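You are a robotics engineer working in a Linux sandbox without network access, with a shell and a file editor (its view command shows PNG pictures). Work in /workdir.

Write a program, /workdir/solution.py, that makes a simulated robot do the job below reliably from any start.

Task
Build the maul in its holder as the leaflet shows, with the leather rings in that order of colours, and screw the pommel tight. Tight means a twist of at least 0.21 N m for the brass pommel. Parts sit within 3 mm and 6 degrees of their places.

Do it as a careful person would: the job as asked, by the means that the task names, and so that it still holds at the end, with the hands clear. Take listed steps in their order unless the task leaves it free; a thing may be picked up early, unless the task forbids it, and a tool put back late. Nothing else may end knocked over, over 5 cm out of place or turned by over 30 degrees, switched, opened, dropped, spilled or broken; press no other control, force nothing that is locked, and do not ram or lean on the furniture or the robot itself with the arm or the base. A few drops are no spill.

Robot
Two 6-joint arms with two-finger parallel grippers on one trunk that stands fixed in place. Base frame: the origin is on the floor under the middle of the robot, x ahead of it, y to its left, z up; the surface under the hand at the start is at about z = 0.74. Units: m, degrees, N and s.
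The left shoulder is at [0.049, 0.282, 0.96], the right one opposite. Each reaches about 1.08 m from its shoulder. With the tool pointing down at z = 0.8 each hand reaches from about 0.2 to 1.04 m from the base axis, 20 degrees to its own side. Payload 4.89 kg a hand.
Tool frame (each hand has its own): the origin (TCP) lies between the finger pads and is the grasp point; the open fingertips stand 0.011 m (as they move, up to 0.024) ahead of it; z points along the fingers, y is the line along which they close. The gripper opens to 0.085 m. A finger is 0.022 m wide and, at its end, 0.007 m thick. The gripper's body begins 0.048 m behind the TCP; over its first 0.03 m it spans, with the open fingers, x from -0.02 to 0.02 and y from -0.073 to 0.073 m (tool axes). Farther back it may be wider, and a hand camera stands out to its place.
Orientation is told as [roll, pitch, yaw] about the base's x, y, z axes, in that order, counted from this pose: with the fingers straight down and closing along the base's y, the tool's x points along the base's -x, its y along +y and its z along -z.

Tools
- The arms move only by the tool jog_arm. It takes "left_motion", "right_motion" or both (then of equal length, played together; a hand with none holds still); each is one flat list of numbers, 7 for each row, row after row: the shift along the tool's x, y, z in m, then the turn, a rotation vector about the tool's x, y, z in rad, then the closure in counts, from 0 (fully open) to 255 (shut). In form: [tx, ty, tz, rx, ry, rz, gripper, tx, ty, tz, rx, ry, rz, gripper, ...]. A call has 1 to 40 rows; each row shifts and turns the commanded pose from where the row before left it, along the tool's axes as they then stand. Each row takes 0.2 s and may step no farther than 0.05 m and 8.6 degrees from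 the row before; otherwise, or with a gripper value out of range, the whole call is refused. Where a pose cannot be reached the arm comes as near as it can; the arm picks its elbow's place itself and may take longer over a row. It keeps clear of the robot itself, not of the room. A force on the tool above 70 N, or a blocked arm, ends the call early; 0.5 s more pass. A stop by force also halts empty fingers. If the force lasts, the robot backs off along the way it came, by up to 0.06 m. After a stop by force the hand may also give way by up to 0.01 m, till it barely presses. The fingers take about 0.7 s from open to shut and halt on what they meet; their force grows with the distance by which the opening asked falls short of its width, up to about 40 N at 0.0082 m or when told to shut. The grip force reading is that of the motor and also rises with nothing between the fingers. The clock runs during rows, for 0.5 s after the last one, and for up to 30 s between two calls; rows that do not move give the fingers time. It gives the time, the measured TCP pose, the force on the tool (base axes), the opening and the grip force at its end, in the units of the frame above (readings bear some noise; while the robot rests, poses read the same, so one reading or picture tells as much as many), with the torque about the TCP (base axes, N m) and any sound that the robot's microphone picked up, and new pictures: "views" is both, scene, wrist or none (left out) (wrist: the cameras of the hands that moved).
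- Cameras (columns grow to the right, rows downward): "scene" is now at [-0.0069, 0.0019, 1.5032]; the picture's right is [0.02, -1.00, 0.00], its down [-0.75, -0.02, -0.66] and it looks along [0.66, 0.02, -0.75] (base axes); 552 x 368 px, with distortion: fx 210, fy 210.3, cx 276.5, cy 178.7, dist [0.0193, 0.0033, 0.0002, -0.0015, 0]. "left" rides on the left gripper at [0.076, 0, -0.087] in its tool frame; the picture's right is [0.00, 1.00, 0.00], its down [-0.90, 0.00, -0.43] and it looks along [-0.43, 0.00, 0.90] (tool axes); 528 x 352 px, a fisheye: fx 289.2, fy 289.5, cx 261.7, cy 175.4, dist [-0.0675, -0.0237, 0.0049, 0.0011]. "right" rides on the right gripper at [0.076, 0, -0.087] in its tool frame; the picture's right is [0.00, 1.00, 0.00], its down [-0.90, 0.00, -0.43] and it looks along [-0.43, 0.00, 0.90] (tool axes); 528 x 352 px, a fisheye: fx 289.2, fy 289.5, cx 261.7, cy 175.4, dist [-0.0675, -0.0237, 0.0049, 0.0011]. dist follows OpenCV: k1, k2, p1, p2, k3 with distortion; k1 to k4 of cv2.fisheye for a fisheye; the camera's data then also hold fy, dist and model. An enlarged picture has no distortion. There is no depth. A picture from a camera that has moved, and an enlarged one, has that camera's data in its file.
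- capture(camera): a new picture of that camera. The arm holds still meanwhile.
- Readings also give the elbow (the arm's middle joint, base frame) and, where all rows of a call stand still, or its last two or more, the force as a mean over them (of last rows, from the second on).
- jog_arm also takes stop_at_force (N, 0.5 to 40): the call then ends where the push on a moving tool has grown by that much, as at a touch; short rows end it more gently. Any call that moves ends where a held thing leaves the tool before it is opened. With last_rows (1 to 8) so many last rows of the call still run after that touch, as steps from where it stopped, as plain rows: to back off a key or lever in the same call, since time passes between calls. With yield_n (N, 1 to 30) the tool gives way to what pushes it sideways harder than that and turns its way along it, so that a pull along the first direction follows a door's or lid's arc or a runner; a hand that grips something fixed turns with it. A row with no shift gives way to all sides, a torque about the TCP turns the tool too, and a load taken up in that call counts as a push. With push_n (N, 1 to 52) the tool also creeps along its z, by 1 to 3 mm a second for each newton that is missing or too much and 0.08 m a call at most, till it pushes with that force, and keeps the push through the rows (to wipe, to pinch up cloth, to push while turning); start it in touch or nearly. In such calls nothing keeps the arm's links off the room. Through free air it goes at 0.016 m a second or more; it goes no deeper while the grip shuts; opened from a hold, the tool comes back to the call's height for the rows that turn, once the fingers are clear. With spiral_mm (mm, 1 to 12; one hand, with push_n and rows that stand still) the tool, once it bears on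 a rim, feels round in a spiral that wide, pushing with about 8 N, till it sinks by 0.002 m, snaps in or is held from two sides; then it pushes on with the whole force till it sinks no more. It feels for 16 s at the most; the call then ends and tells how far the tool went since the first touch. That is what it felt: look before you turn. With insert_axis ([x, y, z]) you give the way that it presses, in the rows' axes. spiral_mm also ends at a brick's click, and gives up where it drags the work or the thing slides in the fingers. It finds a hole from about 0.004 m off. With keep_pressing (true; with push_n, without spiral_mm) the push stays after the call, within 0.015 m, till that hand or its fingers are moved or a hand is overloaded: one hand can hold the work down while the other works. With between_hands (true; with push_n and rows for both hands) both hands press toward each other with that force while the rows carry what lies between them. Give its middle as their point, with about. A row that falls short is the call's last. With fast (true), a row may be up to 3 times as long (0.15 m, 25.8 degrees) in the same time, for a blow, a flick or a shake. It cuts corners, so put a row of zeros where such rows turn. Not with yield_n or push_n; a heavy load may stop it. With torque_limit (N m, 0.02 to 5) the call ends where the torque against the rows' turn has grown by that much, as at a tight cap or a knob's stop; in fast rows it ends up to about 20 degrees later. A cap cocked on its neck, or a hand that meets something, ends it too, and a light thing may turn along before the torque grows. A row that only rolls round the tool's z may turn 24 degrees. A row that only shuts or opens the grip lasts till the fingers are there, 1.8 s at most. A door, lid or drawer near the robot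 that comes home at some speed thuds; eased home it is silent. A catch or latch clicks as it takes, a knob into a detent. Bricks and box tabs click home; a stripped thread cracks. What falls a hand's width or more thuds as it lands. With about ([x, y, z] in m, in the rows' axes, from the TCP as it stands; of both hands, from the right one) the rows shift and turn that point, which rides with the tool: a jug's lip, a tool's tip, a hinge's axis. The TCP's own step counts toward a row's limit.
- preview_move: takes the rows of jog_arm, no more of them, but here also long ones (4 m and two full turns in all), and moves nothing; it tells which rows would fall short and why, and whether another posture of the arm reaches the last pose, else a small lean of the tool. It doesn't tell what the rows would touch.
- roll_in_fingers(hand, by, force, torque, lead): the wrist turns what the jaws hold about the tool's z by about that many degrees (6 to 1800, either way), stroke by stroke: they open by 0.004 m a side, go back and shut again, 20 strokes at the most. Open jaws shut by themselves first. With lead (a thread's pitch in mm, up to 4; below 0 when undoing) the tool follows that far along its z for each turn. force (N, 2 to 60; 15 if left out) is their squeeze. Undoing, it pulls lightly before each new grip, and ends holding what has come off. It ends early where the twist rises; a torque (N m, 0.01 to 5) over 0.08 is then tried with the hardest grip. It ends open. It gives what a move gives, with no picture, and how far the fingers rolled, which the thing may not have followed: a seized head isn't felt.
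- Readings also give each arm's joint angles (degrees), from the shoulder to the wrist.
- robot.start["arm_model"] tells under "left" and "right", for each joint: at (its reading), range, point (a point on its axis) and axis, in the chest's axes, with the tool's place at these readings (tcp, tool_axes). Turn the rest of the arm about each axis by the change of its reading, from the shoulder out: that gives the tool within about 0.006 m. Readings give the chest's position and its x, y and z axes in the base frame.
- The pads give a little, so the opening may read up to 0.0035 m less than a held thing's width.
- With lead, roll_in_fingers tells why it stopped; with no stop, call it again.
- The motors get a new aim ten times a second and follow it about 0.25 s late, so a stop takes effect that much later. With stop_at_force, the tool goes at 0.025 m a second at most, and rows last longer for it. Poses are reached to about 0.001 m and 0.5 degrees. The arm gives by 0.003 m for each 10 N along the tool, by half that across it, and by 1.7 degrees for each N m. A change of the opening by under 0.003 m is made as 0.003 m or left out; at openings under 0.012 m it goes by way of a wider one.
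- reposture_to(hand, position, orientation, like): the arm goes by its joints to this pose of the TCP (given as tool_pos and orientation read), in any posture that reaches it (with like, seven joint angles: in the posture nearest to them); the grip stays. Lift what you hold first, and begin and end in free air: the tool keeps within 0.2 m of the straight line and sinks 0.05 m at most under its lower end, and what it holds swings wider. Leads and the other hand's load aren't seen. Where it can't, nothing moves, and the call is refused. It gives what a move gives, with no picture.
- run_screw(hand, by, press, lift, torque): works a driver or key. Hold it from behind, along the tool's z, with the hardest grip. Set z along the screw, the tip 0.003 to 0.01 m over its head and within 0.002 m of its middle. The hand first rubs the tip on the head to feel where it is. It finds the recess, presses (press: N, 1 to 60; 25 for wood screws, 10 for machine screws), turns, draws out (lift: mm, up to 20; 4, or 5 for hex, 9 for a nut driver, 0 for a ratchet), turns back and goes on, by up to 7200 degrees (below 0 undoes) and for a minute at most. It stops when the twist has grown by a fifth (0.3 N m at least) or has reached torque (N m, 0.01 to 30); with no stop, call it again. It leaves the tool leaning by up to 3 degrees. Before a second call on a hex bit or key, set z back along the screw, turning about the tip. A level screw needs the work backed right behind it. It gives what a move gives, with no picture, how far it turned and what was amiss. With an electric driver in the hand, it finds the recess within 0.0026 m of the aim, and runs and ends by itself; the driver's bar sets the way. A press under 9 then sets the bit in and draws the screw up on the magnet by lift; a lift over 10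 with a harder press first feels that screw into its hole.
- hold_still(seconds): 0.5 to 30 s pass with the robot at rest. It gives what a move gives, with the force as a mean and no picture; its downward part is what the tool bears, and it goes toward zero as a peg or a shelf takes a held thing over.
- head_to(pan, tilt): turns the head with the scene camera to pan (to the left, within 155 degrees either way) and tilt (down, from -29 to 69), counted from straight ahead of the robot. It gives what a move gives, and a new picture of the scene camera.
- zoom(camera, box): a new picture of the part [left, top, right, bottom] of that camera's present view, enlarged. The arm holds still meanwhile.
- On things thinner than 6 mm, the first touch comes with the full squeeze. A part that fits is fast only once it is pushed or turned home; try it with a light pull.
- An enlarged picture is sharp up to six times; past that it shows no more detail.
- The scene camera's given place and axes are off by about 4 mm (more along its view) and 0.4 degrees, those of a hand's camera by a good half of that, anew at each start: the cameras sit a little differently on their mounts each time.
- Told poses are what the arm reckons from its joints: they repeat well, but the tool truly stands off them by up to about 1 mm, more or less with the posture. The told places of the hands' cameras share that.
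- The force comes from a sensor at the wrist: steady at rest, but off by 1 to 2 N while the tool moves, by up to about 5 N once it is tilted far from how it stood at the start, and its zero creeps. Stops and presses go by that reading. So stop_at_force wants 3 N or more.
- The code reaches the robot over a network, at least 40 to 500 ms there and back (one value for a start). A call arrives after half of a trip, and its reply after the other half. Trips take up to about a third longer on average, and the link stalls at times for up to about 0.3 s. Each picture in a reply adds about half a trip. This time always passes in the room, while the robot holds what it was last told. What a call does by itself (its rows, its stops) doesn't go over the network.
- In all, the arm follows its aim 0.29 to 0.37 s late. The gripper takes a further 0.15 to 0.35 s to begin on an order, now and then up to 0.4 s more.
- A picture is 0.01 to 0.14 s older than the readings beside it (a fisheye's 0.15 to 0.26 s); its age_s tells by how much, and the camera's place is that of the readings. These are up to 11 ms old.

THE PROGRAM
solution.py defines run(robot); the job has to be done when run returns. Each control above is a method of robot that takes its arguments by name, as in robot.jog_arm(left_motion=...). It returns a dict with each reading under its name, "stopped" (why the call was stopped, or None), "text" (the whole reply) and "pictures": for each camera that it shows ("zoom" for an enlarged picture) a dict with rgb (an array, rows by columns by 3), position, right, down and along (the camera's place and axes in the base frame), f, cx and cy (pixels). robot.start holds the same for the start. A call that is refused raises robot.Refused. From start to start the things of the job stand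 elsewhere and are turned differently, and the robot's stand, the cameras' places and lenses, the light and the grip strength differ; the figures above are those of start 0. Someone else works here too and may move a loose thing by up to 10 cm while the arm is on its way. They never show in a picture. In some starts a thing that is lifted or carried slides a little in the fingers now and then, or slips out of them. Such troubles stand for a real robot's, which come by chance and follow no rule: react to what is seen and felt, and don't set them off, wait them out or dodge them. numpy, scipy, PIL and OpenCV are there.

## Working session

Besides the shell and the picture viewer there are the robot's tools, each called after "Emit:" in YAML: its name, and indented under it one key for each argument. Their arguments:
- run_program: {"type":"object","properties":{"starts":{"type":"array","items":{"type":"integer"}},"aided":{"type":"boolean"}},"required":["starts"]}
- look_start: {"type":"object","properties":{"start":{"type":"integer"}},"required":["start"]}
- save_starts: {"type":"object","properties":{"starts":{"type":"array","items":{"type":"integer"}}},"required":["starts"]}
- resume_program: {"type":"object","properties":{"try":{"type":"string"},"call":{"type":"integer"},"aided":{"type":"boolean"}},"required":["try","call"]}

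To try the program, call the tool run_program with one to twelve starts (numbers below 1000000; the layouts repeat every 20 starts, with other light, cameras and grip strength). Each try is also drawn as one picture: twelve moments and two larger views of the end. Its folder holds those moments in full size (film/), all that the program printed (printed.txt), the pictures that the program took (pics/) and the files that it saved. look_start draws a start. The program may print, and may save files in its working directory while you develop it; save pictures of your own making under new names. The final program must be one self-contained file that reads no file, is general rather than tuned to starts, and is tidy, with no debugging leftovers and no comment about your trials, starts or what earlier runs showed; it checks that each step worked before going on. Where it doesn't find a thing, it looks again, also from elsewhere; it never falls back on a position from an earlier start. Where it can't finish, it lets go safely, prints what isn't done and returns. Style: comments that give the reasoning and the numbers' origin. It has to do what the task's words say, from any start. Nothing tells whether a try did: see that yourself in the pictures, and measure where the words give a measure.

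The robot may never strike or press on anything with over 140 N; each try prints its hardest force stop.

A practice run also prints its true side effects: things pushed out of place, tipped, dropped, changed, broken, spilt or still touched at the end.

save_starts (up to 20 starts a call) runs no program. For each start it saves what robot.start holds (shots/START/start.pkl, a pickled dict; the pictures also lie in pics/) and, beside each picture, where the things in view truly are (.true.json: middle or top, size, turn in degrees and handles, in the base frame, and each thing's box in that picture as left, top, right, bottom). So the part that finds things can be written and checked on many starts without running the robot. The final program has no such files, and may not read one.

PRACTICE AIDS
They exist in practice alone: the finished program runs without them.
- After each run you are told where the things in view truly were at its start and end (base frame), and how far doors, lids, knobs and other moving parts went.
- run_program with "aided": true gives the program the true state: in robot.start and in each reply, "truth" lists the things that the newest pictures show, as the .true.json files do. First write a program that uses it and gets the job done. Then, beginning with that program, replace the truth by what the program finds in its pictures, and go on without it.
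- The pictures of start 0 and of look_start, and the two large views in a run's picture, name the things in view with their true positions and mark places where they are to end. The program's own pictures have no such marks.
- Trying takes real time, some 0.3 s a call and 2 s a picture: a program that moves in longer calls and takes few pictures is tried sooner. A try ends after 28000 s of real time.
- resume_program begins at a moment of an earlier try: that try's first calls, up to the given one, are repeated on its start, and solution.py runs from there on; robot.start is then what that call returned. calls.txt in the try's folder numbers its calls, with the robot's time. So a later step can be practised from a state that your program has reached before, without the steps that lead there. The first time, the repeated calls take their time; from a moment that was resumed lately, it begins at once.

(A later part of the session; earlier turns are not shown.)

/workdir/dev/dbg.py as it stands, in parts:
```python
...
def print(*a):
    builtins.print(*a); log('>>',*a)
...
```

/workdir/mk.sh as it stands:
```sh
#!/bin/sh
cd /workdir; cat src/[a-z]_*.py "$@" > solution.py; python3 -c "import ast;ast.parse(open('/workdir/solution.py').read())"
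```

View /workdir/pics/v.png

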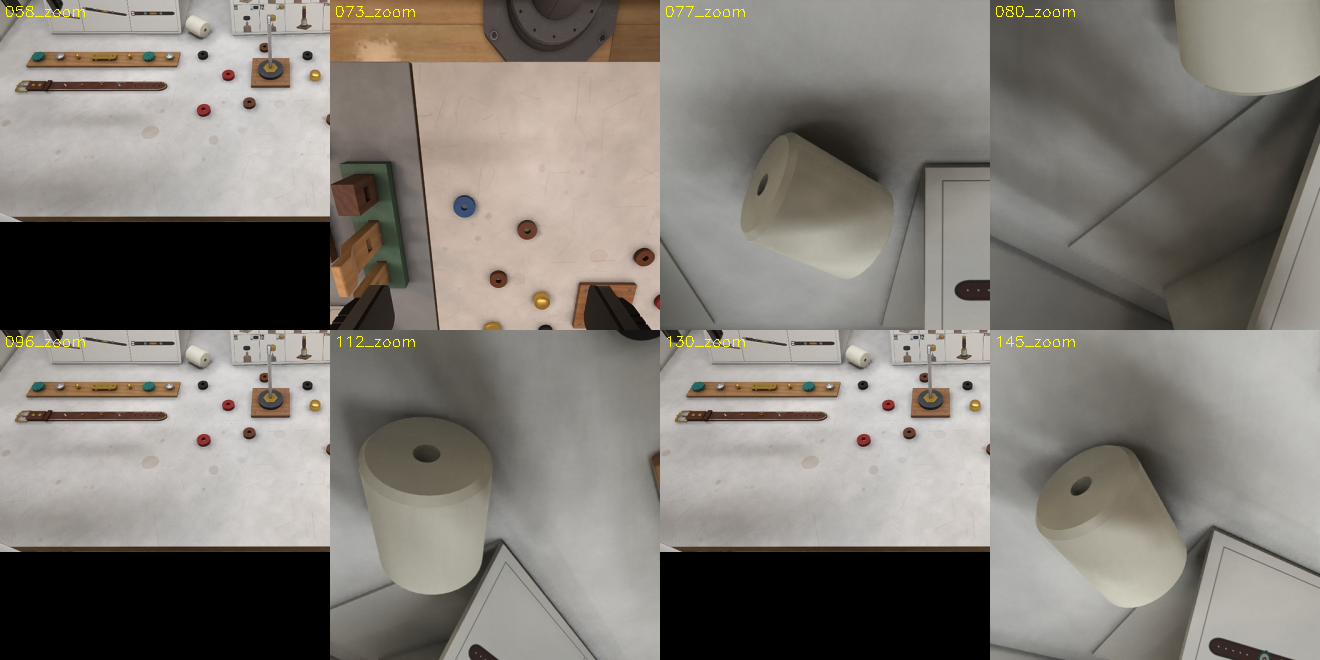

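```bash
cd /workdir && ./mk.sh && wc -l solution.py && awk 'length>120{print FILENAME": "FNR": "length}' solution.py; python3 -m pyflakes solution.py 2>/dev/null; python3 -c "import ast;ast.parse(open('solution.py').read());print('ok')"; diff dev/final_039.py solution.py
```

```text
1487 solution.py
ok
1395c1395,1396
<         what is asked. A weak grip slips before that, but each flat that passes its pads adds a little.
---
>         what is asked. A weak grip slips before that, but each flat that passes its pads adds a little,
>         so it makes one more stroke of half a turn after the one in which the twist was reached.
1397c1398,1400
<         for _ in range(3):
---
>         felt = [0.0, 0.0]
>         for _ in range(4):
>             reached = felt[-2] > TIGHT + 0.03
1401,1405c1404,1409
<             idle, felt = (idle + arm.twist) / 2, [0.0, 0.0]
<             while arm.holds() and arm.wrist < 90 and felt[-2] < 1.9 * TIGHT and len(felt) < 60:
<                 arm.roll(4.0)
<                 felt = sorted([*felt, arm.twist - idle])
<             if felt[-2] > TIGHT + 0.03:
---
>             idle = (idle + arm.twist) / 2
>             for _ in range(60):
>                 if arm.holds() and felt[-2] < 1.9 * TIGHT:
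>                     arm.roll(3.0)
>                     felt = sorted([*felt, arm.twist - idle])
>             if reached or felt[-2] > 1.5 * TIGHT:
```

```bash
cd /workdir && sed -n 1330,1487p solution.py
```

```text
        shape, hidden = SHAPE[kind], self.arms[0].fingers() + self.arms[1].fingers()
        if kind == "rod":
            shape, place = rod_end(0.03), place + Z * ROD_LENGTH
        elif kind != "pommel":
            hidden.append(place + lathe((0.013, SIZE[kind][1]), (0.013, self.tip[2] - place[2])))
        view = arm.look(place + np.vstack([shape.body * [1.4, 1.4, 1] + Z * z for z in (-reach, reach)]))
        across = view.across(place)
        fit = locate(view, shape, place, np.eye(3), [(across, 0.004), (Z, reach), (np.cross(across, Z), 0.001)],
                     hidden=hidden)
        return fit.place[2] - place[2] + reach - 0.004 if fit.support > 0.5 else None

    def is_on_rod(self, first, reach=0.004):
        """Whether the part of this step is seen at its seat, by one hand or else by the other."""
        for arm in (first, self.other(first)):
            self.watch(arm)
            if self.find_on_rod(arm, self.step, reach) is not None:
                return True
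        return False

    # -- The pommel
    def pommel_gap(self, arm):
        """The gap between the pommel and its seat, as the watching hand sees it; good to about 1 mm."""
        gap = self.find_on_rod(arm, self.step, 0.009)
        if gap is None:
            raise Trouble("the pommel is not to be seen on the rod")
        return gap

    def retake_pommel(self, arm):
        """Grip the pommel again where it stands on the rod."""
        self.watch(self.other(arm))
        pommel = Part("pommel", self.bench.seat(self.step) + Z * self.pommel_gap(self.other(arm)), np.eye(3))
        pose = grip_pose(pommel, station_yaw(arm), 0.0)
        self.travel(arm, raised(pose, LIFT), spread("pommel"))
        if arm.feel([(pose[:3], 0.004)]):
            raise Trouble("the fingers met something beside the pommel")
        arm.jog([], grip_width("pommel") - 0.006)
        arm.note_load(pommel)
        self.taken_from = None

    def run_down(self, arm):
        """Screw the pommel down to the top ring, in strokes over the wrist's whole range and with a light grip."""
        width, watcher = grip_width("pommel"), self.other(arm)
        gap = self.pommel_gap(watcher)
        if gap > self.tip[2] - self.bench.seat(self.step)[2] - POMMEL_DROP / 3:
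            raise Trouble("the pommel has not dropped onto the thread")
        self.taken_from = None        # from now on, lifting the pommel would lift the whole maul
        for _ in range(3):
            left = (gap + 0.002) / (PITCH / 1000) * 360
            while left > 0:
                if arm.wrist > WRIST_END - 60:
                    arm.roll(-WRIST_END - arm.wrist, opening=width + 0.008)
                    arm.jog([], width - 0.006)
                stroke = min(left, WRIST_END - arm.wrist)
                left = 0 if arm.roll(stroke, PITCH, torque_limit=0.1) else left - stroke
            gap, before = self.pommel_gap(watcher), gap
            if gap < 0.0015:
                return
            if gap > before - 0.0005:
                break
        raise Trouble("the pommel did not follow the thread")

    def tighten(self, arm):
        """Turn on bit by bit with the hardest grip; gives the twist that the pommel was twice felt to bear.

        A single reading can be a third higher than the twist that stays, so the aim is nearly twice
        what is asked. A weak grip slips before that, but each flat that passes its pads adds a little,
        so it makes one more stroke of half a turn after the one in which the twist was reached.
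        """
        felt = [0.0, 0.0]
        for _ in range(4):
            reached = felt[-2] > TIGHT + 0.03
            arm.roll(-90 - arm.wrist, opening=grip_width("pommel") + 0.008)
            idle = arm.twist
            arm.jog([], 0.0)
            idle = (idle + arm.twist) / 2
            for _ in range(60):
                if arm.holds() and felt[-2] < 1.9 * TIGHT:
                    arm.roll(3.0)
                    felt = sorted([*felt, arm.twist - idle])
            if reached or felt[-2] > 1.5 * TIGHT:
                return felt[-2]
        raise Trouble("the pommel did not come tight")

    # -- All steps
    def add(self, kind, attempt):
        """Fit the part of this step. On a new attempt it may turn out to be on the rod already."""
        arm = self.arms[attempt % 2]          # by turns, as one hand may see better or grip harder
        on_rod = self.over_seat and self.is_on_rod(self.other(arm), 0.009 if kind == "pommel" else 0.004)
        if on_rod and kind != "pommel":
            return
        if on_rod:
            self.retake_pommel(arm)
        else:
            if attempt:
                self.survey()
            self.over_seat = False
            arm = self.fetch(kind)
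        felt_home = False
        if kind == "rod":
            self.set_rod(arm)
        elif kind == "pommel":
            if not on_rod:
                self.thread(arm)
            self.run_down(arm)
            print(f"The pommel took a twist of {self.tighten(arm):.2f} N m.")
            self.let_go(arm)
        else:
            felt_home = self.thread(arm)
            self.let_go(arm, [self.post(arm)])
        if not felt_home and not self.is_on_rod(self.other(arm)):
            raise Trouble(f"the {NAME[kind]} is not at its seat")

    def clear_hands(self):
        """After a trouble: put back what is still held, or let go of it where it has to stay."""
        for arm in self.arms:
            if arm.holds() and self.taken_from is not None:
                if self.bench.built and span(arm.position, self.tip) < 0.05:       # off the rod first, feeling its way
                    rise = self.tip[2] + ABOVE_TIP - arm.carried.place[2]
                    if rise > 0.005 and arm.feel([(arm.position + Z * rise, 0.004)], 4.0):
                        self.let_go(arm)
                        continue
                self.set_down(arm, self.taken_from)
            elif arm.load:
                self.let_go(arm)

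    def build(self):
        for arm in self.arms:
            self.park(arm)
            arm.calibrate()
        self.find_holder()
        self.survey()
        for kind in ORDER:
            self.tried, self.over_seat = [], False
            for attempt in range(8):
                try:
                    self.clear_hands()
                    self.add(kind, attempt)
                    break
                except SETBACKS as trouble:
                    print(f"Step {self.step + 1}, {NAME[kind]}: {trouble}.")
            else:
                raise Trouble(f"the {NAME[kind]} could not be fitted")
            self.bench.built.append(Part(kind, self.bench.seat(self.step), np.eye(3)))


def run(robot):
    job = Job(robot)
    try:
        job.build()
        print("The maul is built and its pommel is tight.")
    except SETBACKS as trouble:
        print(f"Not finished: {trouble}. Still to do: {', '.join(NAME[kind] for kind in ORDER[job.step:])}.")
    try:
        job.clear_hands()
        for arm in job.arms:
            job.park(arm)
    except SETBACKS as trouble:
        print(f"The hands could not be taken clear: {trouble}.")
```

Emit:
run_program:
  starts: [40,41,42,43,44,45,46,47,48,49]

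```text
start 40: the program ran to its end; ended at 640 s after 270 calls; force stops 0; side effects: none; picture: runs/042_start40/film.png
truly, at the start (base frame, m): core rod middle [0.671, 0.141, 0.84], turned -3.0 degrees; maul head middle [0.557, 0.194, 0.771], turned -12.0 degrees; brass ferrule middle [0.684, -0.113, 0.746], turned 171.0 degrees; leather ring middle [0.607, -0.087, 0.745], turned -33.0 degrees; leather ring middle [0.525, -0.035, 0.745], turned -28.0 degrees; leather ring middle [0.587, -0.174, 0.745], turned -97.0 degrees; leather ring middle [0.64, 0.242, 0.745], turned 89.0 degrees; leather ring middle [0.75, -0.012, 0.745], turned -103.0 degrees; leather ring middle [0.465, 0.081, 0.745], turned -145.0 degrees; leather ring middle [0.739, -0.236, 0.745], turned -126.0 degrees; leather ring middle [0.659, -0.257, 0.745], turned 123.0 degrees; leather ring middle [0.488, 0.218, 0.745], turned 24.0 degrees; brass pommel middle [0.648, -0.189, 0.752], turned 16.0 degrees; pony jaw middle [0.558, -0.389, 0.831], turned -90.0 degrees; pony jaw middle [0.48, -0.389, 0.831], turned -90.0 degrees; jaw rack middle [0.48, -0.395, 0.752], turned -90.0 degrees
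truly, at the end (base frame, m): core rod middle [0.65, 0.03, 0.852], turned -32.0 degrees; maul head middle [0.65, 0.031, 0.796], turned -17.0 degrees; brass ferrule middle [0.65, 0.03, 0.833], turned 164.0 degrees; leather ring middle [0.65, 0.03, 0.932], turned -55.0 degrees; leather ring middle [0.65, 0.03, 0.855], turned -35.0 degrees; leather ring middle [0.65, 0.03, 0.866], turned -99.0 degrees; leather ring middle [0.65, 0.03, 0.877], turned 81.0 degrees; leather ring middle [0.65, 0.03, 0.888], turned -83.0 degrees; leather ring middle [0.65, 0.03, 0.899], turned -159.0 degrees; leather ring middle [0.65, 0.03, 0.921], turned 170.0 degrees; leather ring middle [0.65, 0.03, 0.91], turned 107.0 degrees; leather ring middle [0.65, 0.031, 0.844], turned 17.0 degrees; brass pommel middle [0.65, 0.03, 0.95], turned -18.0 degrees; pony jaw middle [0.558, -0.389, 0.831], turned -90.0 degrees; pony jaw middle [0.48, -0.389, 0.831], turned -90.0 degrees; spacer block middle [0.402, -0.395, 0.793], turned -90.0 degrees
The pommel took a twist of 0.35 N m.
The maul is built and its pommel is tight.

start 41: the program ran to its end; ended at 807 s after 341 calls; force stops 0; side effects: none; picture: runs/042_start41/film.png
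truly, at the start (base frame, m): core rod middle [0.414, 0.009, 0.84], turned 80.0 degrees; maul head middle [0.743, 0.034, 0.771], turned -123.0 degrees; brass ferrule middle [0.532, 0.152, 0.746], turned 37.0 degrees; leather ring middle [0.686, -0.124, 0.745], turned -115.0 degrees; leather ring middle [0.56, -0.093, 0.745], turned 101.0 degrees; leather ring middle [0.574, 0.275, 0.745], turned -178.0 degrees; leather ring middle [0.715, 0.359, 0.745], turned -32.0 degrees; leather ring middle [0.564, 0.01, 0.745], turned 112.0 degrees; leather ring middle [0.433, 0.197, 0.745], turned 143.0 degrees; leather ring middle [0.491, -0.096, 0.745], turned -158.0 degrees; leather ring middle [0.66, 0.288, 0.745], turned 100.0 degrees; leather ring middle [0.766, 0.29, 0.745], turned -102.0 degrees; brass pommel middle [0.625, -0.016, 0.752], turned 1.0 degrees; pony jaw middle [0.558, -0.289, 0.831], turned -90.0 degrees; pony jaw middle [0.48, -0.289, 0.831], turned -90.0 degrees; silver concho middle [0.705, 0.432, 0.762], turned 90.0 degrees
truly, at the end (base frame, m): core rod middle [0.65, 0.13, 0.852], turned 88.0 degrees; maul head middle [0.65, 0.13, 0.796], turned -159.0 degrees; brass ferrule middle [0.65, 0.13, 0.833], turned 28.0 degrees; leather ring middle [0.65, 0.13, 0.932], turned -155.0 degrees; leather ring middle [0.65, 0.13, 0.91], turned 69.0 degrees; leather ring middle [0.65, 0.13, 0.866], turned 161.0 degrees; leather ring middle [0.65, 0.13, 0.899], turned -59.0 degrees; leather ring middle [0.65, 0.13, 0.888], turned 87.0 degrees; leather ring middle [0.65, 0.13, 0.877], turned 122.0 degrees; leather ring middle [0.65, 0.13, 0.921], turned 167.0 degrees; leather ring middle [0.65, 0.13, 0.855], turned 83.0 degrees; leather ring middle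 [0.65, 0.13, 0.844], turned -90.0 degrees; brass pommel middle [0.65, 0.13, 0.95], turned -66.0 degrees; pony jaw middle [0.558, -0.289, 0.831], turned -90.0 degrees; pony jaw middle [0.48, -0.289, 0.831], turned -90.0 degrees; spacer block middle [0.402, -0.295, 0.793], turned -90.0 degrees
Step 4, black ring: the left arm fell short: stopped in row 7 (left hand): the held thing left the tool; the commanded pose is now the measured one.
The pommel took a twist of 0.33 N m.
The maul is built and its pommel is tight.

start 42: the program ran to its end; ended at 642 s after 240 calls; force stops 0; side effects: none; picture: runs/042_start42/film.png
truly, at the start (base frame, m): core rod middle [0.719, 0.164, 0.84], turned 60.0 degrees; maul head middle [0.459, 0.054, 0.771], turned -146.0 degrees; brass ferrule middle [0.364, -0.186, 0.746], turned 61.0 degrees; leather ring middle [0.604, 0.191, 0.745], turned 5.0 degrees; leather ring middle [0.429, 0.179, 0.745], turned -170.0 degrees; leather ring middle [0.637, -0.042, 0.745], turned 136.0 degrees; leather ring middle [0.72, 0.043, 0.745], turned -124.0 degrees; leather ring middle [0.449, -0.133, 0.745], turned 156.0 degrees; leather ring middle [0.561, 0.295, 0.745], turned -96.0 degrees; leather ring middle [0.564, -0.078, 0.745], turned 22.0 degrees; leather ring middle [0.55, -0.138, 0.745], turned -119.0 degrees; leather ring middle [0.557, -0.016, 0.745], turned 77.0 degrees; brass pommel middle [0.552, 0.198, 0.752], turned -86.0 degrees; silver concho middle [0.655, 0.382, 0.762], turned 90.0 degrees; leather rosette middle [0.655, 0.444, 0.759], turned -90.0 degrees; pony jaw middle [0.508, -0.339, 0.831], turned -90.0 degrees
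truly, at the end (base frame, m): core rod middle [0.6, 0.08, 0.852], turned 28.0 degrees; maul head middle [0.6, 0.08, 0.796], turned -151.0 degrees; brass ferrule middle [0.599, 0.08, 0.833], turned 114.0 degrees; leather ring middle [0.6, 0.08, 0.932], turned -4.0 degrees; leather ring middle [0.6, 0.08, 0.855], turned 179.0 degrees; leather ring middle [0.6, 0.08, 0.921], turned 94.0 degrees; leather ring middle [0.6, 0.08, 0.899], turned -141.0 degrees; leather ring middle [0.6, 0.08, 0.888], turned 139.0 degrees; leather ring middle [0.6, 0.081, 0.877], turned -110.0 degrees; leather ring middle [0.6, 0.081, 0.866], turned 10.0 degrees; leather ring middle [0.599, 0.08, 0.91], turned -138.0 degrees; leather ring middle [0.6, 0.081, 0.844], turned -37.0 degrees; brass pommel middle [0.6, 0.08, 0.95], turned -142.0 degrees; pony jaw middle [0.508, -0.339, 0.831], turned -90.0 degrees; pony jaw middle [0.43, -0.339, 0.831], turned -90.0 degrees; stitching pony leaflet middle [0.699, -0.595, 0.873], turned -90.0 degrees
Step 13, pommel: the pommel did not follow the thread.
The pommel took a twist of 0.44 N m.
The maul is built and its pommel is tight.

start 43: the program ran to its end; ended at 541 s after 239 calls; force stops 0; side effects: none; picture: runs/042_start43/film.png
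truly, at the start (base frame, m): core rod middle [0.354, -0.226, 0.84], turned -106.0 degrees; maul head middle [0.656, -0.096, 0.771], turned 32.0 degrees; brass ferrule middle [0.751, -0.222, 0.746], turned -53.0 degrees; leather ring middle [0.679, -0.264, 0.745], turned -54.0 degrees; leather ring middle [0.721, 0.029, 0.745], turned 180.0 degrees; leather ring middle [0.656, 0.173, 0.745], turned -169.0 degrees; leather ring middle [0.468, 0.029, 0.745], turned -6.0 degrees; leather ring middle [0.566, -0.18, 0.745], turned 165.0 degrees; leather ring middle [0.42, 0.165, 0.745], turned -7.0 degrees; leather ring middle [0.477, -0.074, 0.745], turned 49.0 degrees; leather ring middle [0.482, 0.167, 0.745], turned -139.0 degrees; leather ring middle [0.691, 0.108, 0.745], turned 45.0 degrees; brass pommel middle [0.737, -0.083, 0.752], turned 153.0 degrees; pony jaw middle [0.508, -0.389, 0.831], turned -90.0 degrees; pony jaw middle [0.43, -0.389, 0.831], turned -90.0 degrees; spacer block middle [0.352, -0.395, 0.793], turned -90.0 degrees
truly, at the end (base frame, m): core rod middle [0.6, 0.03, 0.852], turned -92.0 degrees; maul head middle [0.6, 0.031, 0.796], turned 87.0 degrees; brass ferrule middle [0.601, 0.03, 0.833], turned 58.0 degrees; leather ring middle [0.6, 0.031, 0.932], turned 47.0 degrees; leather ring middle [0.6, 0.03, 0.921], turned 150.0 degrees; leather ring middle [0.6, 0.03, 0.855], turned 177.0 degrees; leather ring middle [0.6, 0.031, 0.899], turned -31.0 degrees; leather ring middle [0.6, 0.03, 0.888], turned -113.0 degrees; leather ring middle [0.6, 0.03, 0.877], turned -27.0 degrees; leather ring middle [0.6, 0.03, 0.91], turned 22.0 degrees; leather ring middle [0.6, 0.03, 0.866], turned -156.0 degrees; leather ring middle [0.6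, 0.03, 0.844], turned 80.0 degrees; brass pommel middle [0.6, 0.03, 0.95], turned 94.0 degrees; pony jaw middle [0.508, -0.389, 0.831], turned -90.0 degrees; pony jaw middle [0.43, -0.389, 0.831], turned -90.0 degrees; spacer block middle [0.352, -0.395, 0.793], turned -90.0 degrees
The pommel took a twist of 0.40 N m.
The maul is built and its pommel is tight.

start 44: the program ran to its end; ended at 520 s after 224 calls; force stops 0; side effects: none; picture: runs/042_start44/film.png
truly, at the start (base frame, m): core rod middle [0.701, -0.247, 0.84], turned -74.0 degrees; maul head middle [0.77, 0.163, 0.771], turned -153.0 degrees; brass ferrule middle [0.455, -0.072, 0.746], turned 101.0 degrees; leather ring middle [0.437, 0.004, 0.745], turned 54.0 degrees; leather ring middle [0.671, 0.162, 0.745], turned 155.0 degrees; leather ring middle [0.657, 0.091, 0.745], turned 124.0 degrees; leather ring middle [0.587, 0.09, 0.745], turned 96.0 degrees; leather ring middle [0.611, -0.223, 0.745], turned -113.0 degrees; leather ring middle [0.569, -0.017, 0.745], turned -8.0 degrees; leather ring middle [0.418, 0.075, 0.745], turned 15.0 degrees; leather ring middle [0.576, -0.121, 0.745], turned 47.0 degrees; leather ring middle [0.526, 0.128, 0.745], turned 12.0 degrees; brass pommel middle [0.689, -0.162, 0.752], turned -75.0 degrees; pony jaw middle [0.558, -0.439, 0.831], turned -90.0 degrees; pony jaw middle [0.48, -0.439, 0.831], turned -90.0 degrees; silver concho middle [0.705, 0.282, 0.762], turned 90.0 degrees
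truly, at the end (base frame, m): core rod middle [0.65, -0.02, 0.852], turned -92.0 degrees; maul head middle [0.65, -0.019, 0.796], turned -171.0 degrees; brass ferrule middle [0.65, -0.02, 0.833], turned 112.0 degrees; leather ring middle [0.65, -0.02, 0.932], turned 34.0 degrees; leather ring middle [0.65, -0.02, 0.855], turned 131.0 degrees; leather ring middle [0.65, -0.02, 0.921], turned 135.0 degrees; leather ring middle [0.65, -0.019, 0.877], turned 83.0 degrees; leather ring middle [0.65, -0.02, 0.888], turned -38.0 degrees; leather ring middle [0.65, -0.02, 0.899], turned 21.0 degrees; leather ring middle [0.65, -0.019, 0.866], turned 4.0 degrees; leather ring middle [0.65, -0.02, 0.91], turned 31.0 degrees; leather ring middle [0.65, -0.02, 0.844], turned 5.0 degrees; brass pommel middle [0.65, -0.02, 0.95], turned -124.0 degrees; pony jaw middle [0.48, -0.439, 0.831], turned -90.0 degrees; pony jaw middle [0.558, -0.439, 0.831], turned -90.0 degrees; spacer block middle [0.402, -0.445, 0.793], turned -90.0 degrees
Step 13, pommel: the pommel did not follow the thread.
The pommel took a twist of 0.40 N m.
The maul is built and its pommel is tight.

start 45: the program ran to its end; ended at 757 s after 312 calls; force stops 0; side effects: none; picture: runs/042_start45/film.png
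truly, at the start (base frame, m): core rod middle [0.457, -0.082, 0.84], turned -151.0 degrees; maul head middle [0.365, 0.201, 0.771], turned 30.0 degrees; brass ferrule middle [0.721, -0.164, 0.746], turned -128.0 degrees; leather ring middle [0.722, 0.037, 0.745], turned -18.0 degrees; leather ring middle [0.694, 0.103, 0.745], turned 121.0 degrees; leather ring middle [0.439, 0.012, 0.745], turned 11.0 degrees; leather ring middle [0.582, 0.273, 0.745], turned 13.0 degrees; leather ring middle [0.721, -0.247, 0.745], turned -119.0 degrees; leather ring middle [0.616, 0.146, 0.745], turned 160.0 degrees; leather ring middle [0.491, -0.161, 0.745], turned -69.0 degrees; leather ring middle [0.626, -0.216, 0.745], turned 61.0 degrees; leather ring middle [0.554, -0.113, 0.745], turned -15.0 degrees; brass pommel middle [0.494, 0.004, 0.752], turned 11.0 degrees; silver concho middle [0.655, 0.332, 0.762], turned 90.0 degrees; pony jaw middle [0.508, -0.389, 0.831], turned -90.0 degrees; leather rosette middle [0.655, 0.394, 0.759], turned -90.0 degrees
truly, at the end (base frame, m): core rod middle [0.6, 0.03, 0.852], turned -92.0 degrees; maul head middle [0.6, 0.03, 0.796], turned -19.0 degrees; brass ferrule middle [0.6, 0.03, 0.833], turned -41.0 degrees; leather ring middle [0.6, 0.03, 0.932], turned -42.0 degrees; leather ring middle [0.6, 0.03, 0.91], turned 58.0 degrees; leather ring middle [0.6, 0.03, 0.855], turned -6.0 degrees; leather ring middle [0.6, 0.03, 0.877], turned -15.0 degrees; leather ring middle [0.6, 0.03, 0.888], turned 170.0 degrees; leather ring middle [0.6, 0.03, 0.899], turned 152.0 degrees; leather ring middle [0.6, 0.03, 0.866], turned 1.0 degrees; leather ring middle [0.6, 0.03, 0.921], turned 25.0 degrees; leather ring middle [0.6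, 0.03, 0.844], turned -29.0 degrees; brass pommel middle [0.6, 0.03, 0.95], turned -33.0 degrees; pony jaw middle [0.508, -0.389, 0.831], turned -90.0 degrees; pony jaw middle [0.43, -0.389, 0.831], turned -90.0 degrees; spacer block middle [0.352, -0.395, 0.793], turned -90.0 degrees
Step 1, rod: the rod's foot is not to be seen under the hand.
Step 2, head: the head is no longer where it was seen.
The pommel took a twist of 0.34 N m.
The maul is built and its pommel is tight.

start 46: the program ran to its end; ended at 633 s after 277 calls; force stops 0; side effects: none; picture: runs/042_start46/film.png
truly, at the start (base frame, m): core rod middle [0.71, -0.041, 0.84], turned 43.0 degrees; maul head middle [0.448, 0.078, 0.771], turned -137.0 degrees; brass ferrule middle [0.496, -0.021, 0.746], turned -123.0 degrees; leather ring middle [0.467, -0.098, 0.745], turned -142.0 degrees; leather ring middle [0.57, 0.192, 0.745], turned 46.0 degrees; leather ring middle [0.442, -0.199, 0.745], turned -84.0 degrees; leather ring middle [0.632, 0.251, 0.745], turned 78.0 degrees; leather ring middle [0.735, -0.248, 0.745], turned -27.0 degrees; leather ring middle [0.695, 0.11, 0.745], turned 172.0 degrees; leather ring middle [0.605, -0.115, 0.745], turned 132.0 degrees; leather ring middle [0.507, -0.236, 0.745], turned -112.0 degrees; leather ring middle [0.47, 0.234, 0.745], turned 37.0 degrees; brass pommel middle [0.696, -0.12, 0.752], turned -46.0 degrees; silver concho middle [0.655, 0.332, 0.762], turned 90.0 degrees; pony jaw middle [0.508, -0.389, 0.831], turned -90.0 degrees; leather rosette middle [0.655, 0.394, 0.759], turned -90.0 degrees
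truly, at the end (base frame, m): core rod middle [0.6, 0.03, 0.852], turned 28.0 degrees; maul head middle [0.6, 0.03, 0.796], turned -143.0 degrees; brass ferrule middle [0.6, 0.03, 0.833], turned -101.0 degrees; leather ring middle [0.6, 0.03, 0.932], turned -163.0 degrees; leather ring middle [0.6, 0.03, 0.855], turned 38.0 degrees; leather ring middle [0.6, 0.03, 0.866], turned -47.0 degrees; leather ring middle [0.6, 0.03, 0.877], turned 25.0 degrees; leather ring middle [0.6, 0.03, 0.888], turned -82.0 degrees; leather ring middle [0.6, 0.03, 0.899], turned 130.0 degrees; leather ring middle [0.6, 0.03, 0.921], turned 114.0 degrees; leather ring middle [0.6, 0.03, 0.91], turned -112.0 degrees; leather ring middle [0.6, 0.03, 0.844], turned -46.0 degrees; brass pommel middle [0.6, 0.03, 0.95], turned -84.0 degrees; pony jaw middle [0.508, -0.389, 0.831], turned -90.0 degrees; pony jaw middle [0.43, -0.389, 0.831], turned -90.0 degrees; spacer block middle [0.352, -0.395, 0.793], turned -90.0 degrees
Step 4, black ring: the black ring is no longer where it was seen.
The pommel took a twist of 0.40 N m.
The maul is built and its pommel is tight.

start 47: the program ran to its end; ended at 715 s after 269 calls; force stops 0; side effects: none; picture: runs/042_start47/film.png
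truly, at the start (base frame, m): core rod middle [0.685, -0.199, 0.84], turned 62.0 degrees; maul head middle [0.678, 0.096, 0.771], turned -78.0 degrees; brass ferrule middle [0.753, -0.098, 0.746], turned 3.0 degrees; leather ring middle [0.489, -0.312, 0.745], turned 61.0 degrees; leather ring middle [0.765, 0.056, 0.745], turned 89.0 degrees; leather ring middle [0.424, -0.135, 0.745], turned -69.0 degrees; leather ring middle [0.571, 0.03, 0.745], turned 178.0 degrees; leather ring middle [0.563, -0.366, 0.745], turned -159.0 degrees; leather ring middle [0.579, -0.174, 0.745], turned -97.0 degrees; leather ring middle [0.531, -0.105, 0.745], turned 69.0 degrees; leather ring middle [0.742, -0.265, 0.745], turned 144.0 degrees; leather ring middle [0.59, 0.103, 0.745], turned -149.0 degrees; brass pommel middle [0.502, -0.181, 0.752], turned 113.0 degrees; pony jaw middle [0.558, -0.489, 0.831], turned -90.0 degrees; pony jaw middle [0.48, -0.489, 0.831], turned -90.0 degrees; spacer block middle [0.402, -0.495, 0.793], turned -90.0 degrees
truly, at the end (base frame, m): core rod middle [0.65, -0.07, 0.852], turned 88.0 degrees; maul head middle [0.65, -0.069, 0.796], turned -111.0 degrees; brass ferrule middle [0.65, -0.069, 0.833], turned 22.0 degrees; leather ring middle [0.65, -0.07, 0.932], turned 140.0 degrees; leather ring middle [0.65, -0.07, 0.866], turned 86.0 degrees; leather ring middle [0.65, -0.069, 0.855], turned -73.0 degrees; leather ring middle [0.65, -0.07, 0.877], turned 174.0 degrees; leather ring middle [0.65, -0.069, 0.888], turned -149.0 degrees; leather ring middle [0.65, -0.07, 0.899], turned -104.0 degrees; leather ring middle [0.65, -0.07, 0.921], turned 60.0 degrees; leather ring middle [0.65, -0.07, 0.91], turned 137.0 degrees;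 leather ring middle [0.65, -0.07, 0.844], turned -153.0 degrees; brass pommel middle [0.65, -0.07, 0.95], turned 88.0 degrees; pony jaw middle [0.558, -0.489, 0.831], turned -90.0 degrees; pony jaw middle [0.48, -0.489, 0.831], turned -90.0 degrees; spacer block middle [0.402, -0.495, 0.793], turned -90.0 degrees
Step 2, head: the head and the rod's tip were not both seen by the right camera.
Step 2, head: the head and the rod's tip were not both seen by the right camera.
Step 12, black ring: the black ring is no longer where it was seen.
The pommel took a twist of 0.43 N m.
The maul is built and its pommel is tight.

start 48: the program ran to its end; ended at 626 s after 261 calls; force stops 0; side effects: none; picture: runs/042_start48/film.png
truly, at the start (base frame, m): core rod middle [0.634, -0.305, 0.84], turned 157.0 degrees; maul head middle [0.714, 0.178, 0.771], turned 76.0 degrees; brass ferrule middle [0.443, -0.158, 0.746], turned 178.0 degrees; leather ring middle [0.713, -0.164, 0.745], turned -97.0 degrees; leather ring middle [0.6, 0.136, 0.745], turned 168.0 degrees; leather ring middle [0.559, -0.307, 0.745], turned -178.0 degrees; leather ring middle [0.598, 0.216, 0.745], turned -125.0 degrees; leather ring middle [0.61, -0.14, 0.745], turned -80.0 degrees; leather ring middle [0.457, -0.035, 0.745], turned -76.0 degrees; leather ring middle [0.714, -0.026, 0.745], turned -173.0 degrees; leather ring middle [0.703, -0.308, 0.745], turned 17.0 degrees; leather ring middle [0.465, 0.187, 0.745], turned 50.0 degrees; brass pommel middle [0.38, -0.098, 0.752], turned 145.0 degrees; silver concho middle [0.655, 0.282, 0.762], turned 90.0 degrees; leather rosette middle [0.655, 0.344, 0.759], turned -90.0 degrees; pony jaw middle [0.508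, -0.439, 0.831], turned -90.0 degrees
truly, at the end (base frame, m): core rod middle [0.6, -0.02, 0.852], turned 148.0 degrees; maul head middle [0.6, -0.02, 0.796], turned 55.0 degrees; brass ferrule middle [0.6, -0.02, 0.833], turned 170.0 degrees; leather ring middle [0.6, -0.02, 0.932], turned -136.0 degrees; leather ring middle [0.6, -0.02, 0.855], turned 152.0 degrees; leather ring middle [0.6, -0.02, 0.91], turned 179.0 degrees; leather ring middle [0.6, -0.02, 0.877], turned -163.0 degrees; leather ring middle [0.6, -0.02, 0.888], turned 149.0 degrees; leather ring middle [0.6, -0.02, 0.899], turned -104.0 degrees; leather ring middle [0.6, -0.02, 0.921], turned 167.0 degrees; leather ring middle [0.6, -0.02, 0.866], turned 102.0 degrees; leather ring middle [0.6, -0.02, 0.844], turned 67.0 degrees; brass pommel middle [0.6, -0.02, 0.95], turned 84.0 degrees; pony jaw middle [0.508, -0.439, 0.831], turned -90.0 degrees; pony jaw middle [0.43, -0.439, 0.831], turned -90.0 degrees; spacer block middle [0.352, -0.445, 0.793], turned -90.0 degrees
The pommel took a twist of 0.34 N m.
The maul is built and its pommel is tight.

start 49: the program ran to its end; ended at 536 s after 231 calls; force stops 0; side effects: none; picture: runs/042_start49/film.png
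truly, at the start (base frame, m): core rod middle [0.633, -0.146, 0.84], turned 51.0 degrees; maul head middle [0.553, 0.173, 0.771], turned 177.0 degrees; brass ferrule middle [0.557, -0.083, 0.746], turned 44.0 degrees; leather ring middle [0.469, -0.029, 0.745], turned -130.0 degrees; leather ring middle [0.498, 0.241, 0.745], turned -10.0 degrees; leather ring middle [0.507, -0.162, 0.745], turned -148.0 degrees; leather ring middle [0.337, 0.151, 0.745], turned 177.0 degrees; leather ring middle [0.427, 0.035, 0.745], turned -139.0 degrees; leather ring middle [0.665, 0.195, 0.745], turned 11.0 degrees; leather ring middle [0.679, 0.124, 0.745], turned 40.0 degrees; leather ring middle [0.45, 0.146, 0.745], turned -170.0 degrees; leather ring middle [0.377, 0.239, 0.745], turned 120.0 degrees; brass pommel middle [0.34, -0.096, 0.752], turned -72.0 degrees; pony jaw middle [0.508, -0.389, 0.831], turned -90.0 degrees; pony jaw middle [0.43, -0.389, 0.831], turned -90.0 degrees; silver concho middle [0.655, 0.332, 0.762], turned 90.0 degrees
truly, at the end (base frame, m): core rod middle [0.6, 0.03, 0.852], turned 28.0 degrees; maul head middle [0.6, 0.03, 0.796], turned 174.0 degrees; brass ferrule middle [0.6, 0.03, 0.833], turned -35.0 degrees; leather ring middle [0.6, 0.03, 0.932], turned -147.0 degrees; leather ring middle [0.6, 0.03, 0.855], turned -4.0 degrees; leather ring middle [0.6, 0.03, 0.91], turned -163.0 degrees; leather ring middle [0.6, 0.03, 0.899], turned 164.0 degrees; leather ring middle [0.6, 0.03, 0.888], turned -151.0 degrees; leather ring middle [0.6, 0.03, 0.877], turned 0.0 degrees; leather ring middle [0.6, 0.03, 0.921], turned 43.0 degrees; leather ring middle [0.6, 0.03, 0.866], turned -179.0 degrees; leather ring middle [0.6, 0.03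, 0.844], turned 159.0 degrees; brass pommel middle [0.6, 0.03, 0.95], turned -118.0 degrees; pony jaw middle [0.508, -0.389, 0.831], turned -90.0 degrees; pony jaw middle [0.43, -0.389, 0.831], turned -90.0 degrees; spacer block middle [0.352, -0.395, 0.793], turned -90.0 degrees
Step 10, brown ring: the left arm fell short: stopped in row 4 (left hand): the held thing left the tool; the commanded pose is now the measured one.
The pommel took a twist of 0.40 N m.
The maul is built and its pommel is tight.
```

```bash
cd /workdir && grep -H "Step" runs/035_*/printed.txt runs/039_*/printed.txt runs/042_*/printed.txt | cut -c1-170; echo; tail -45 runs/042_start42/calls.txt | cut -c1-220; ls runs/042_start42 runs/042_start42/pics | tail -30
```

```text
runs/035_start20/printed.txt:Step 2, head: the left arm fell short: stopped in row 6 (left hand): the held thing left the tool; the commanded pose is now the measured one
runs/035_start20/printed.txt:Step 4, black ring: the left arm fell short: stopped in row 10 (left hand): the held thing left the tool; the commanded pose is now the measu
runs/035_start22/printed.txt:Step 3, ferrule: the right arm fell short: stopped in row 3 (right hand): the held thing left the tool; the commanded pose is now the measure
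runs/035_start25/printed.txt:Step 10, brown ring: the left arm fell short: stopped in row 3 (left hand): the held thing left the tool; the commanded pose is now the measu
runs/035_start28/printed.txt:Step 10, brown ring: the left arm fell short: stopped in row 10 (left hand): the held thing left the tool; the commanded pose is now the meas
runs/035_start29/printed.txt:Step 11, brown ring: the brown ring is no longer where it was seen.
runs/039_start30/printed.txt:Step 3, ferrule: the ferrule is no longer where it was seen.
runs/039_start33/printed.txt:Step 10, brown ring: the brown ring is no longer where it was seen.
runs/039_start33/printed.txt:Step 11, brown ring: the brown ring is no longer where it was seen.
runs/039_start34/printed.txt:Step 5, brown ring: the left arm fell short: stopped in row 12 (left hand): the held thing left the tool; the commanded pose is now the measu
runs/039_start34/printed.txt:Step 10, brown ring: the left arm fell short: stopped in row 3 (left hand): the held thing left the tool; the commanded pose is now the measu
runs/039_start37/printed.txt:Step 2, head: the head is no longer where it was seen.
runs/039_start37/printed.txt:Step 7, red ring: the right arm fell short: stopped in row 3 (right hand): the held thing left the tool; the commanded pose is now the measur
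runs/039_start37/printed.txt:Step 8, blue ring: the left arm fell short: stopped in row 13 (left hand): the held thing left the tool; the commanded pose is now the measur
runs/039_start38/printed.txt:Step 2, head: the left arm fell short: stopped in row 8 (left hand): the held thing left the tool; the commanded pose is now the measured one
runs/039_start38/printed.txt:Step 2, head: no head was found within reach.
runs/039_start38/printed.txt:Step 2, head: no head was found within reach.
runs/039_start38/printed.txt:Step 6, brown ring: the brown ring is no longer where it was seen.
runs/039_start38/printed.txt:Step 8, blue ring: the right arm fell short: stopped in row 6 (right hand): the held thing left the tool; the commanded pose is now the measu
runs/039_start39/printed.txt:Step 9, red ring: the red ring is no longer where it was seen.
runs/042_start41/printed.txt:Step 4, black ring: the left arm fell short: stopped in row 7 (left hand): the held thing left the tool; the commanded pose is now the measur
runs/042_start42/printed.txt:Step 13, pommel: the pommel did not follow the thread.
runs/042_start44/printed.txt:Step 13, pommel: the pommel did not follow the thread.
runs/042_start45/printed.txt:Step 1, rod: the rod's foot is not to be seen under the hand.
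runs/042_start45/printed.txt:Step 2, head: the head is no longer where it was seen.
runs/042_start46/printed.txt:Step 4, black ring: the black ring is no longer where it was seen.
runs/042_start47/printed.txt:Step 2, head: the head and the rod's tip were not both seen by the right camera.
runs/042_start47/printed.txt:Step 2, head: the head and the rod's tip were not both seen by the right camera.
runs/042_start47/printed.txt:Step 12, black ring: the black ring is no longer where it was seen.
runs/042_start49/printed.txt:Step 10, brown ring: the left arm fell short: stopped in row 4 (left hand): the held thing left the tool; the commanded pose is now the measu

196 567.9 s jog_arm
197 568.2 s zoom
198 569.6 s jog_arm
199 569.9 s zoom
200 572.5 s jog_arm
201 579.6 s jog_arm
202 579.9 s zoom
203 580.4 s zoom
204 583.8 s jog_arm
205 587.0 s jog_arm
206 589.7 s jog_arm
207 590.1 s zoom
208 591.6 s jog_arm
209 591.9 s zoom
210 594.8 s jog_arm
211 597.1 s jog_arm
212 598.5 s jog_arm
213 599.9 s jog_arm
214 601.3 s jog_arm
215 602.7 s jog_arm
216 604.1 s jog_arm
217 605.5 s jog_arm
218 606.9 s jog_arm
219 608.3 s jog_arm
220 609.7 s jog_arm
221 611.1 s jog_arm
222 612.5 s jog_arm
223 613.9 s jog_arm
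224 615.3 s jog_arm
225 616.7 s jog_arm
226 618.1 s jog_arm
227 619.5 s jog_arm
228 620.9 s jog_arm
229 622.3 s jog_arm
230 623.7 s jog_arm
231 625.0 s jog_arm
232 626.4 s jog_arm
233 627.8 s jog_arm
234 629.2 s jog_arm
235 630.6 s jog_arm
236 632.1 s jog_arm
237 634.5 s jog_arm
238 634.9 s zoom
239 637.8 s jog_arm
240 641.8 s jog_arm
192_zoom.json
192_zoom.png
196_zoom.json
196_zoom.png
197_zoom.json
197_zoom.png
202_zoom.json
202_zoom.png
204_zoom.json
204_zoom.png
208_zoom.json
208_zoom.png
209_zoom.json
209_zoom.png
212_zoom.json
212_zoom.png
238_zoom.json
238_zoom.png
240_zoom.json
240_zoom.png
243_zoom.json
243_zoom.png
244_zoom.json
244_zoom.png
248_zoom.json
248_zoom.png
250_zoom.json
250_zoom.png
281_zoom.json
281_zoom.png
```

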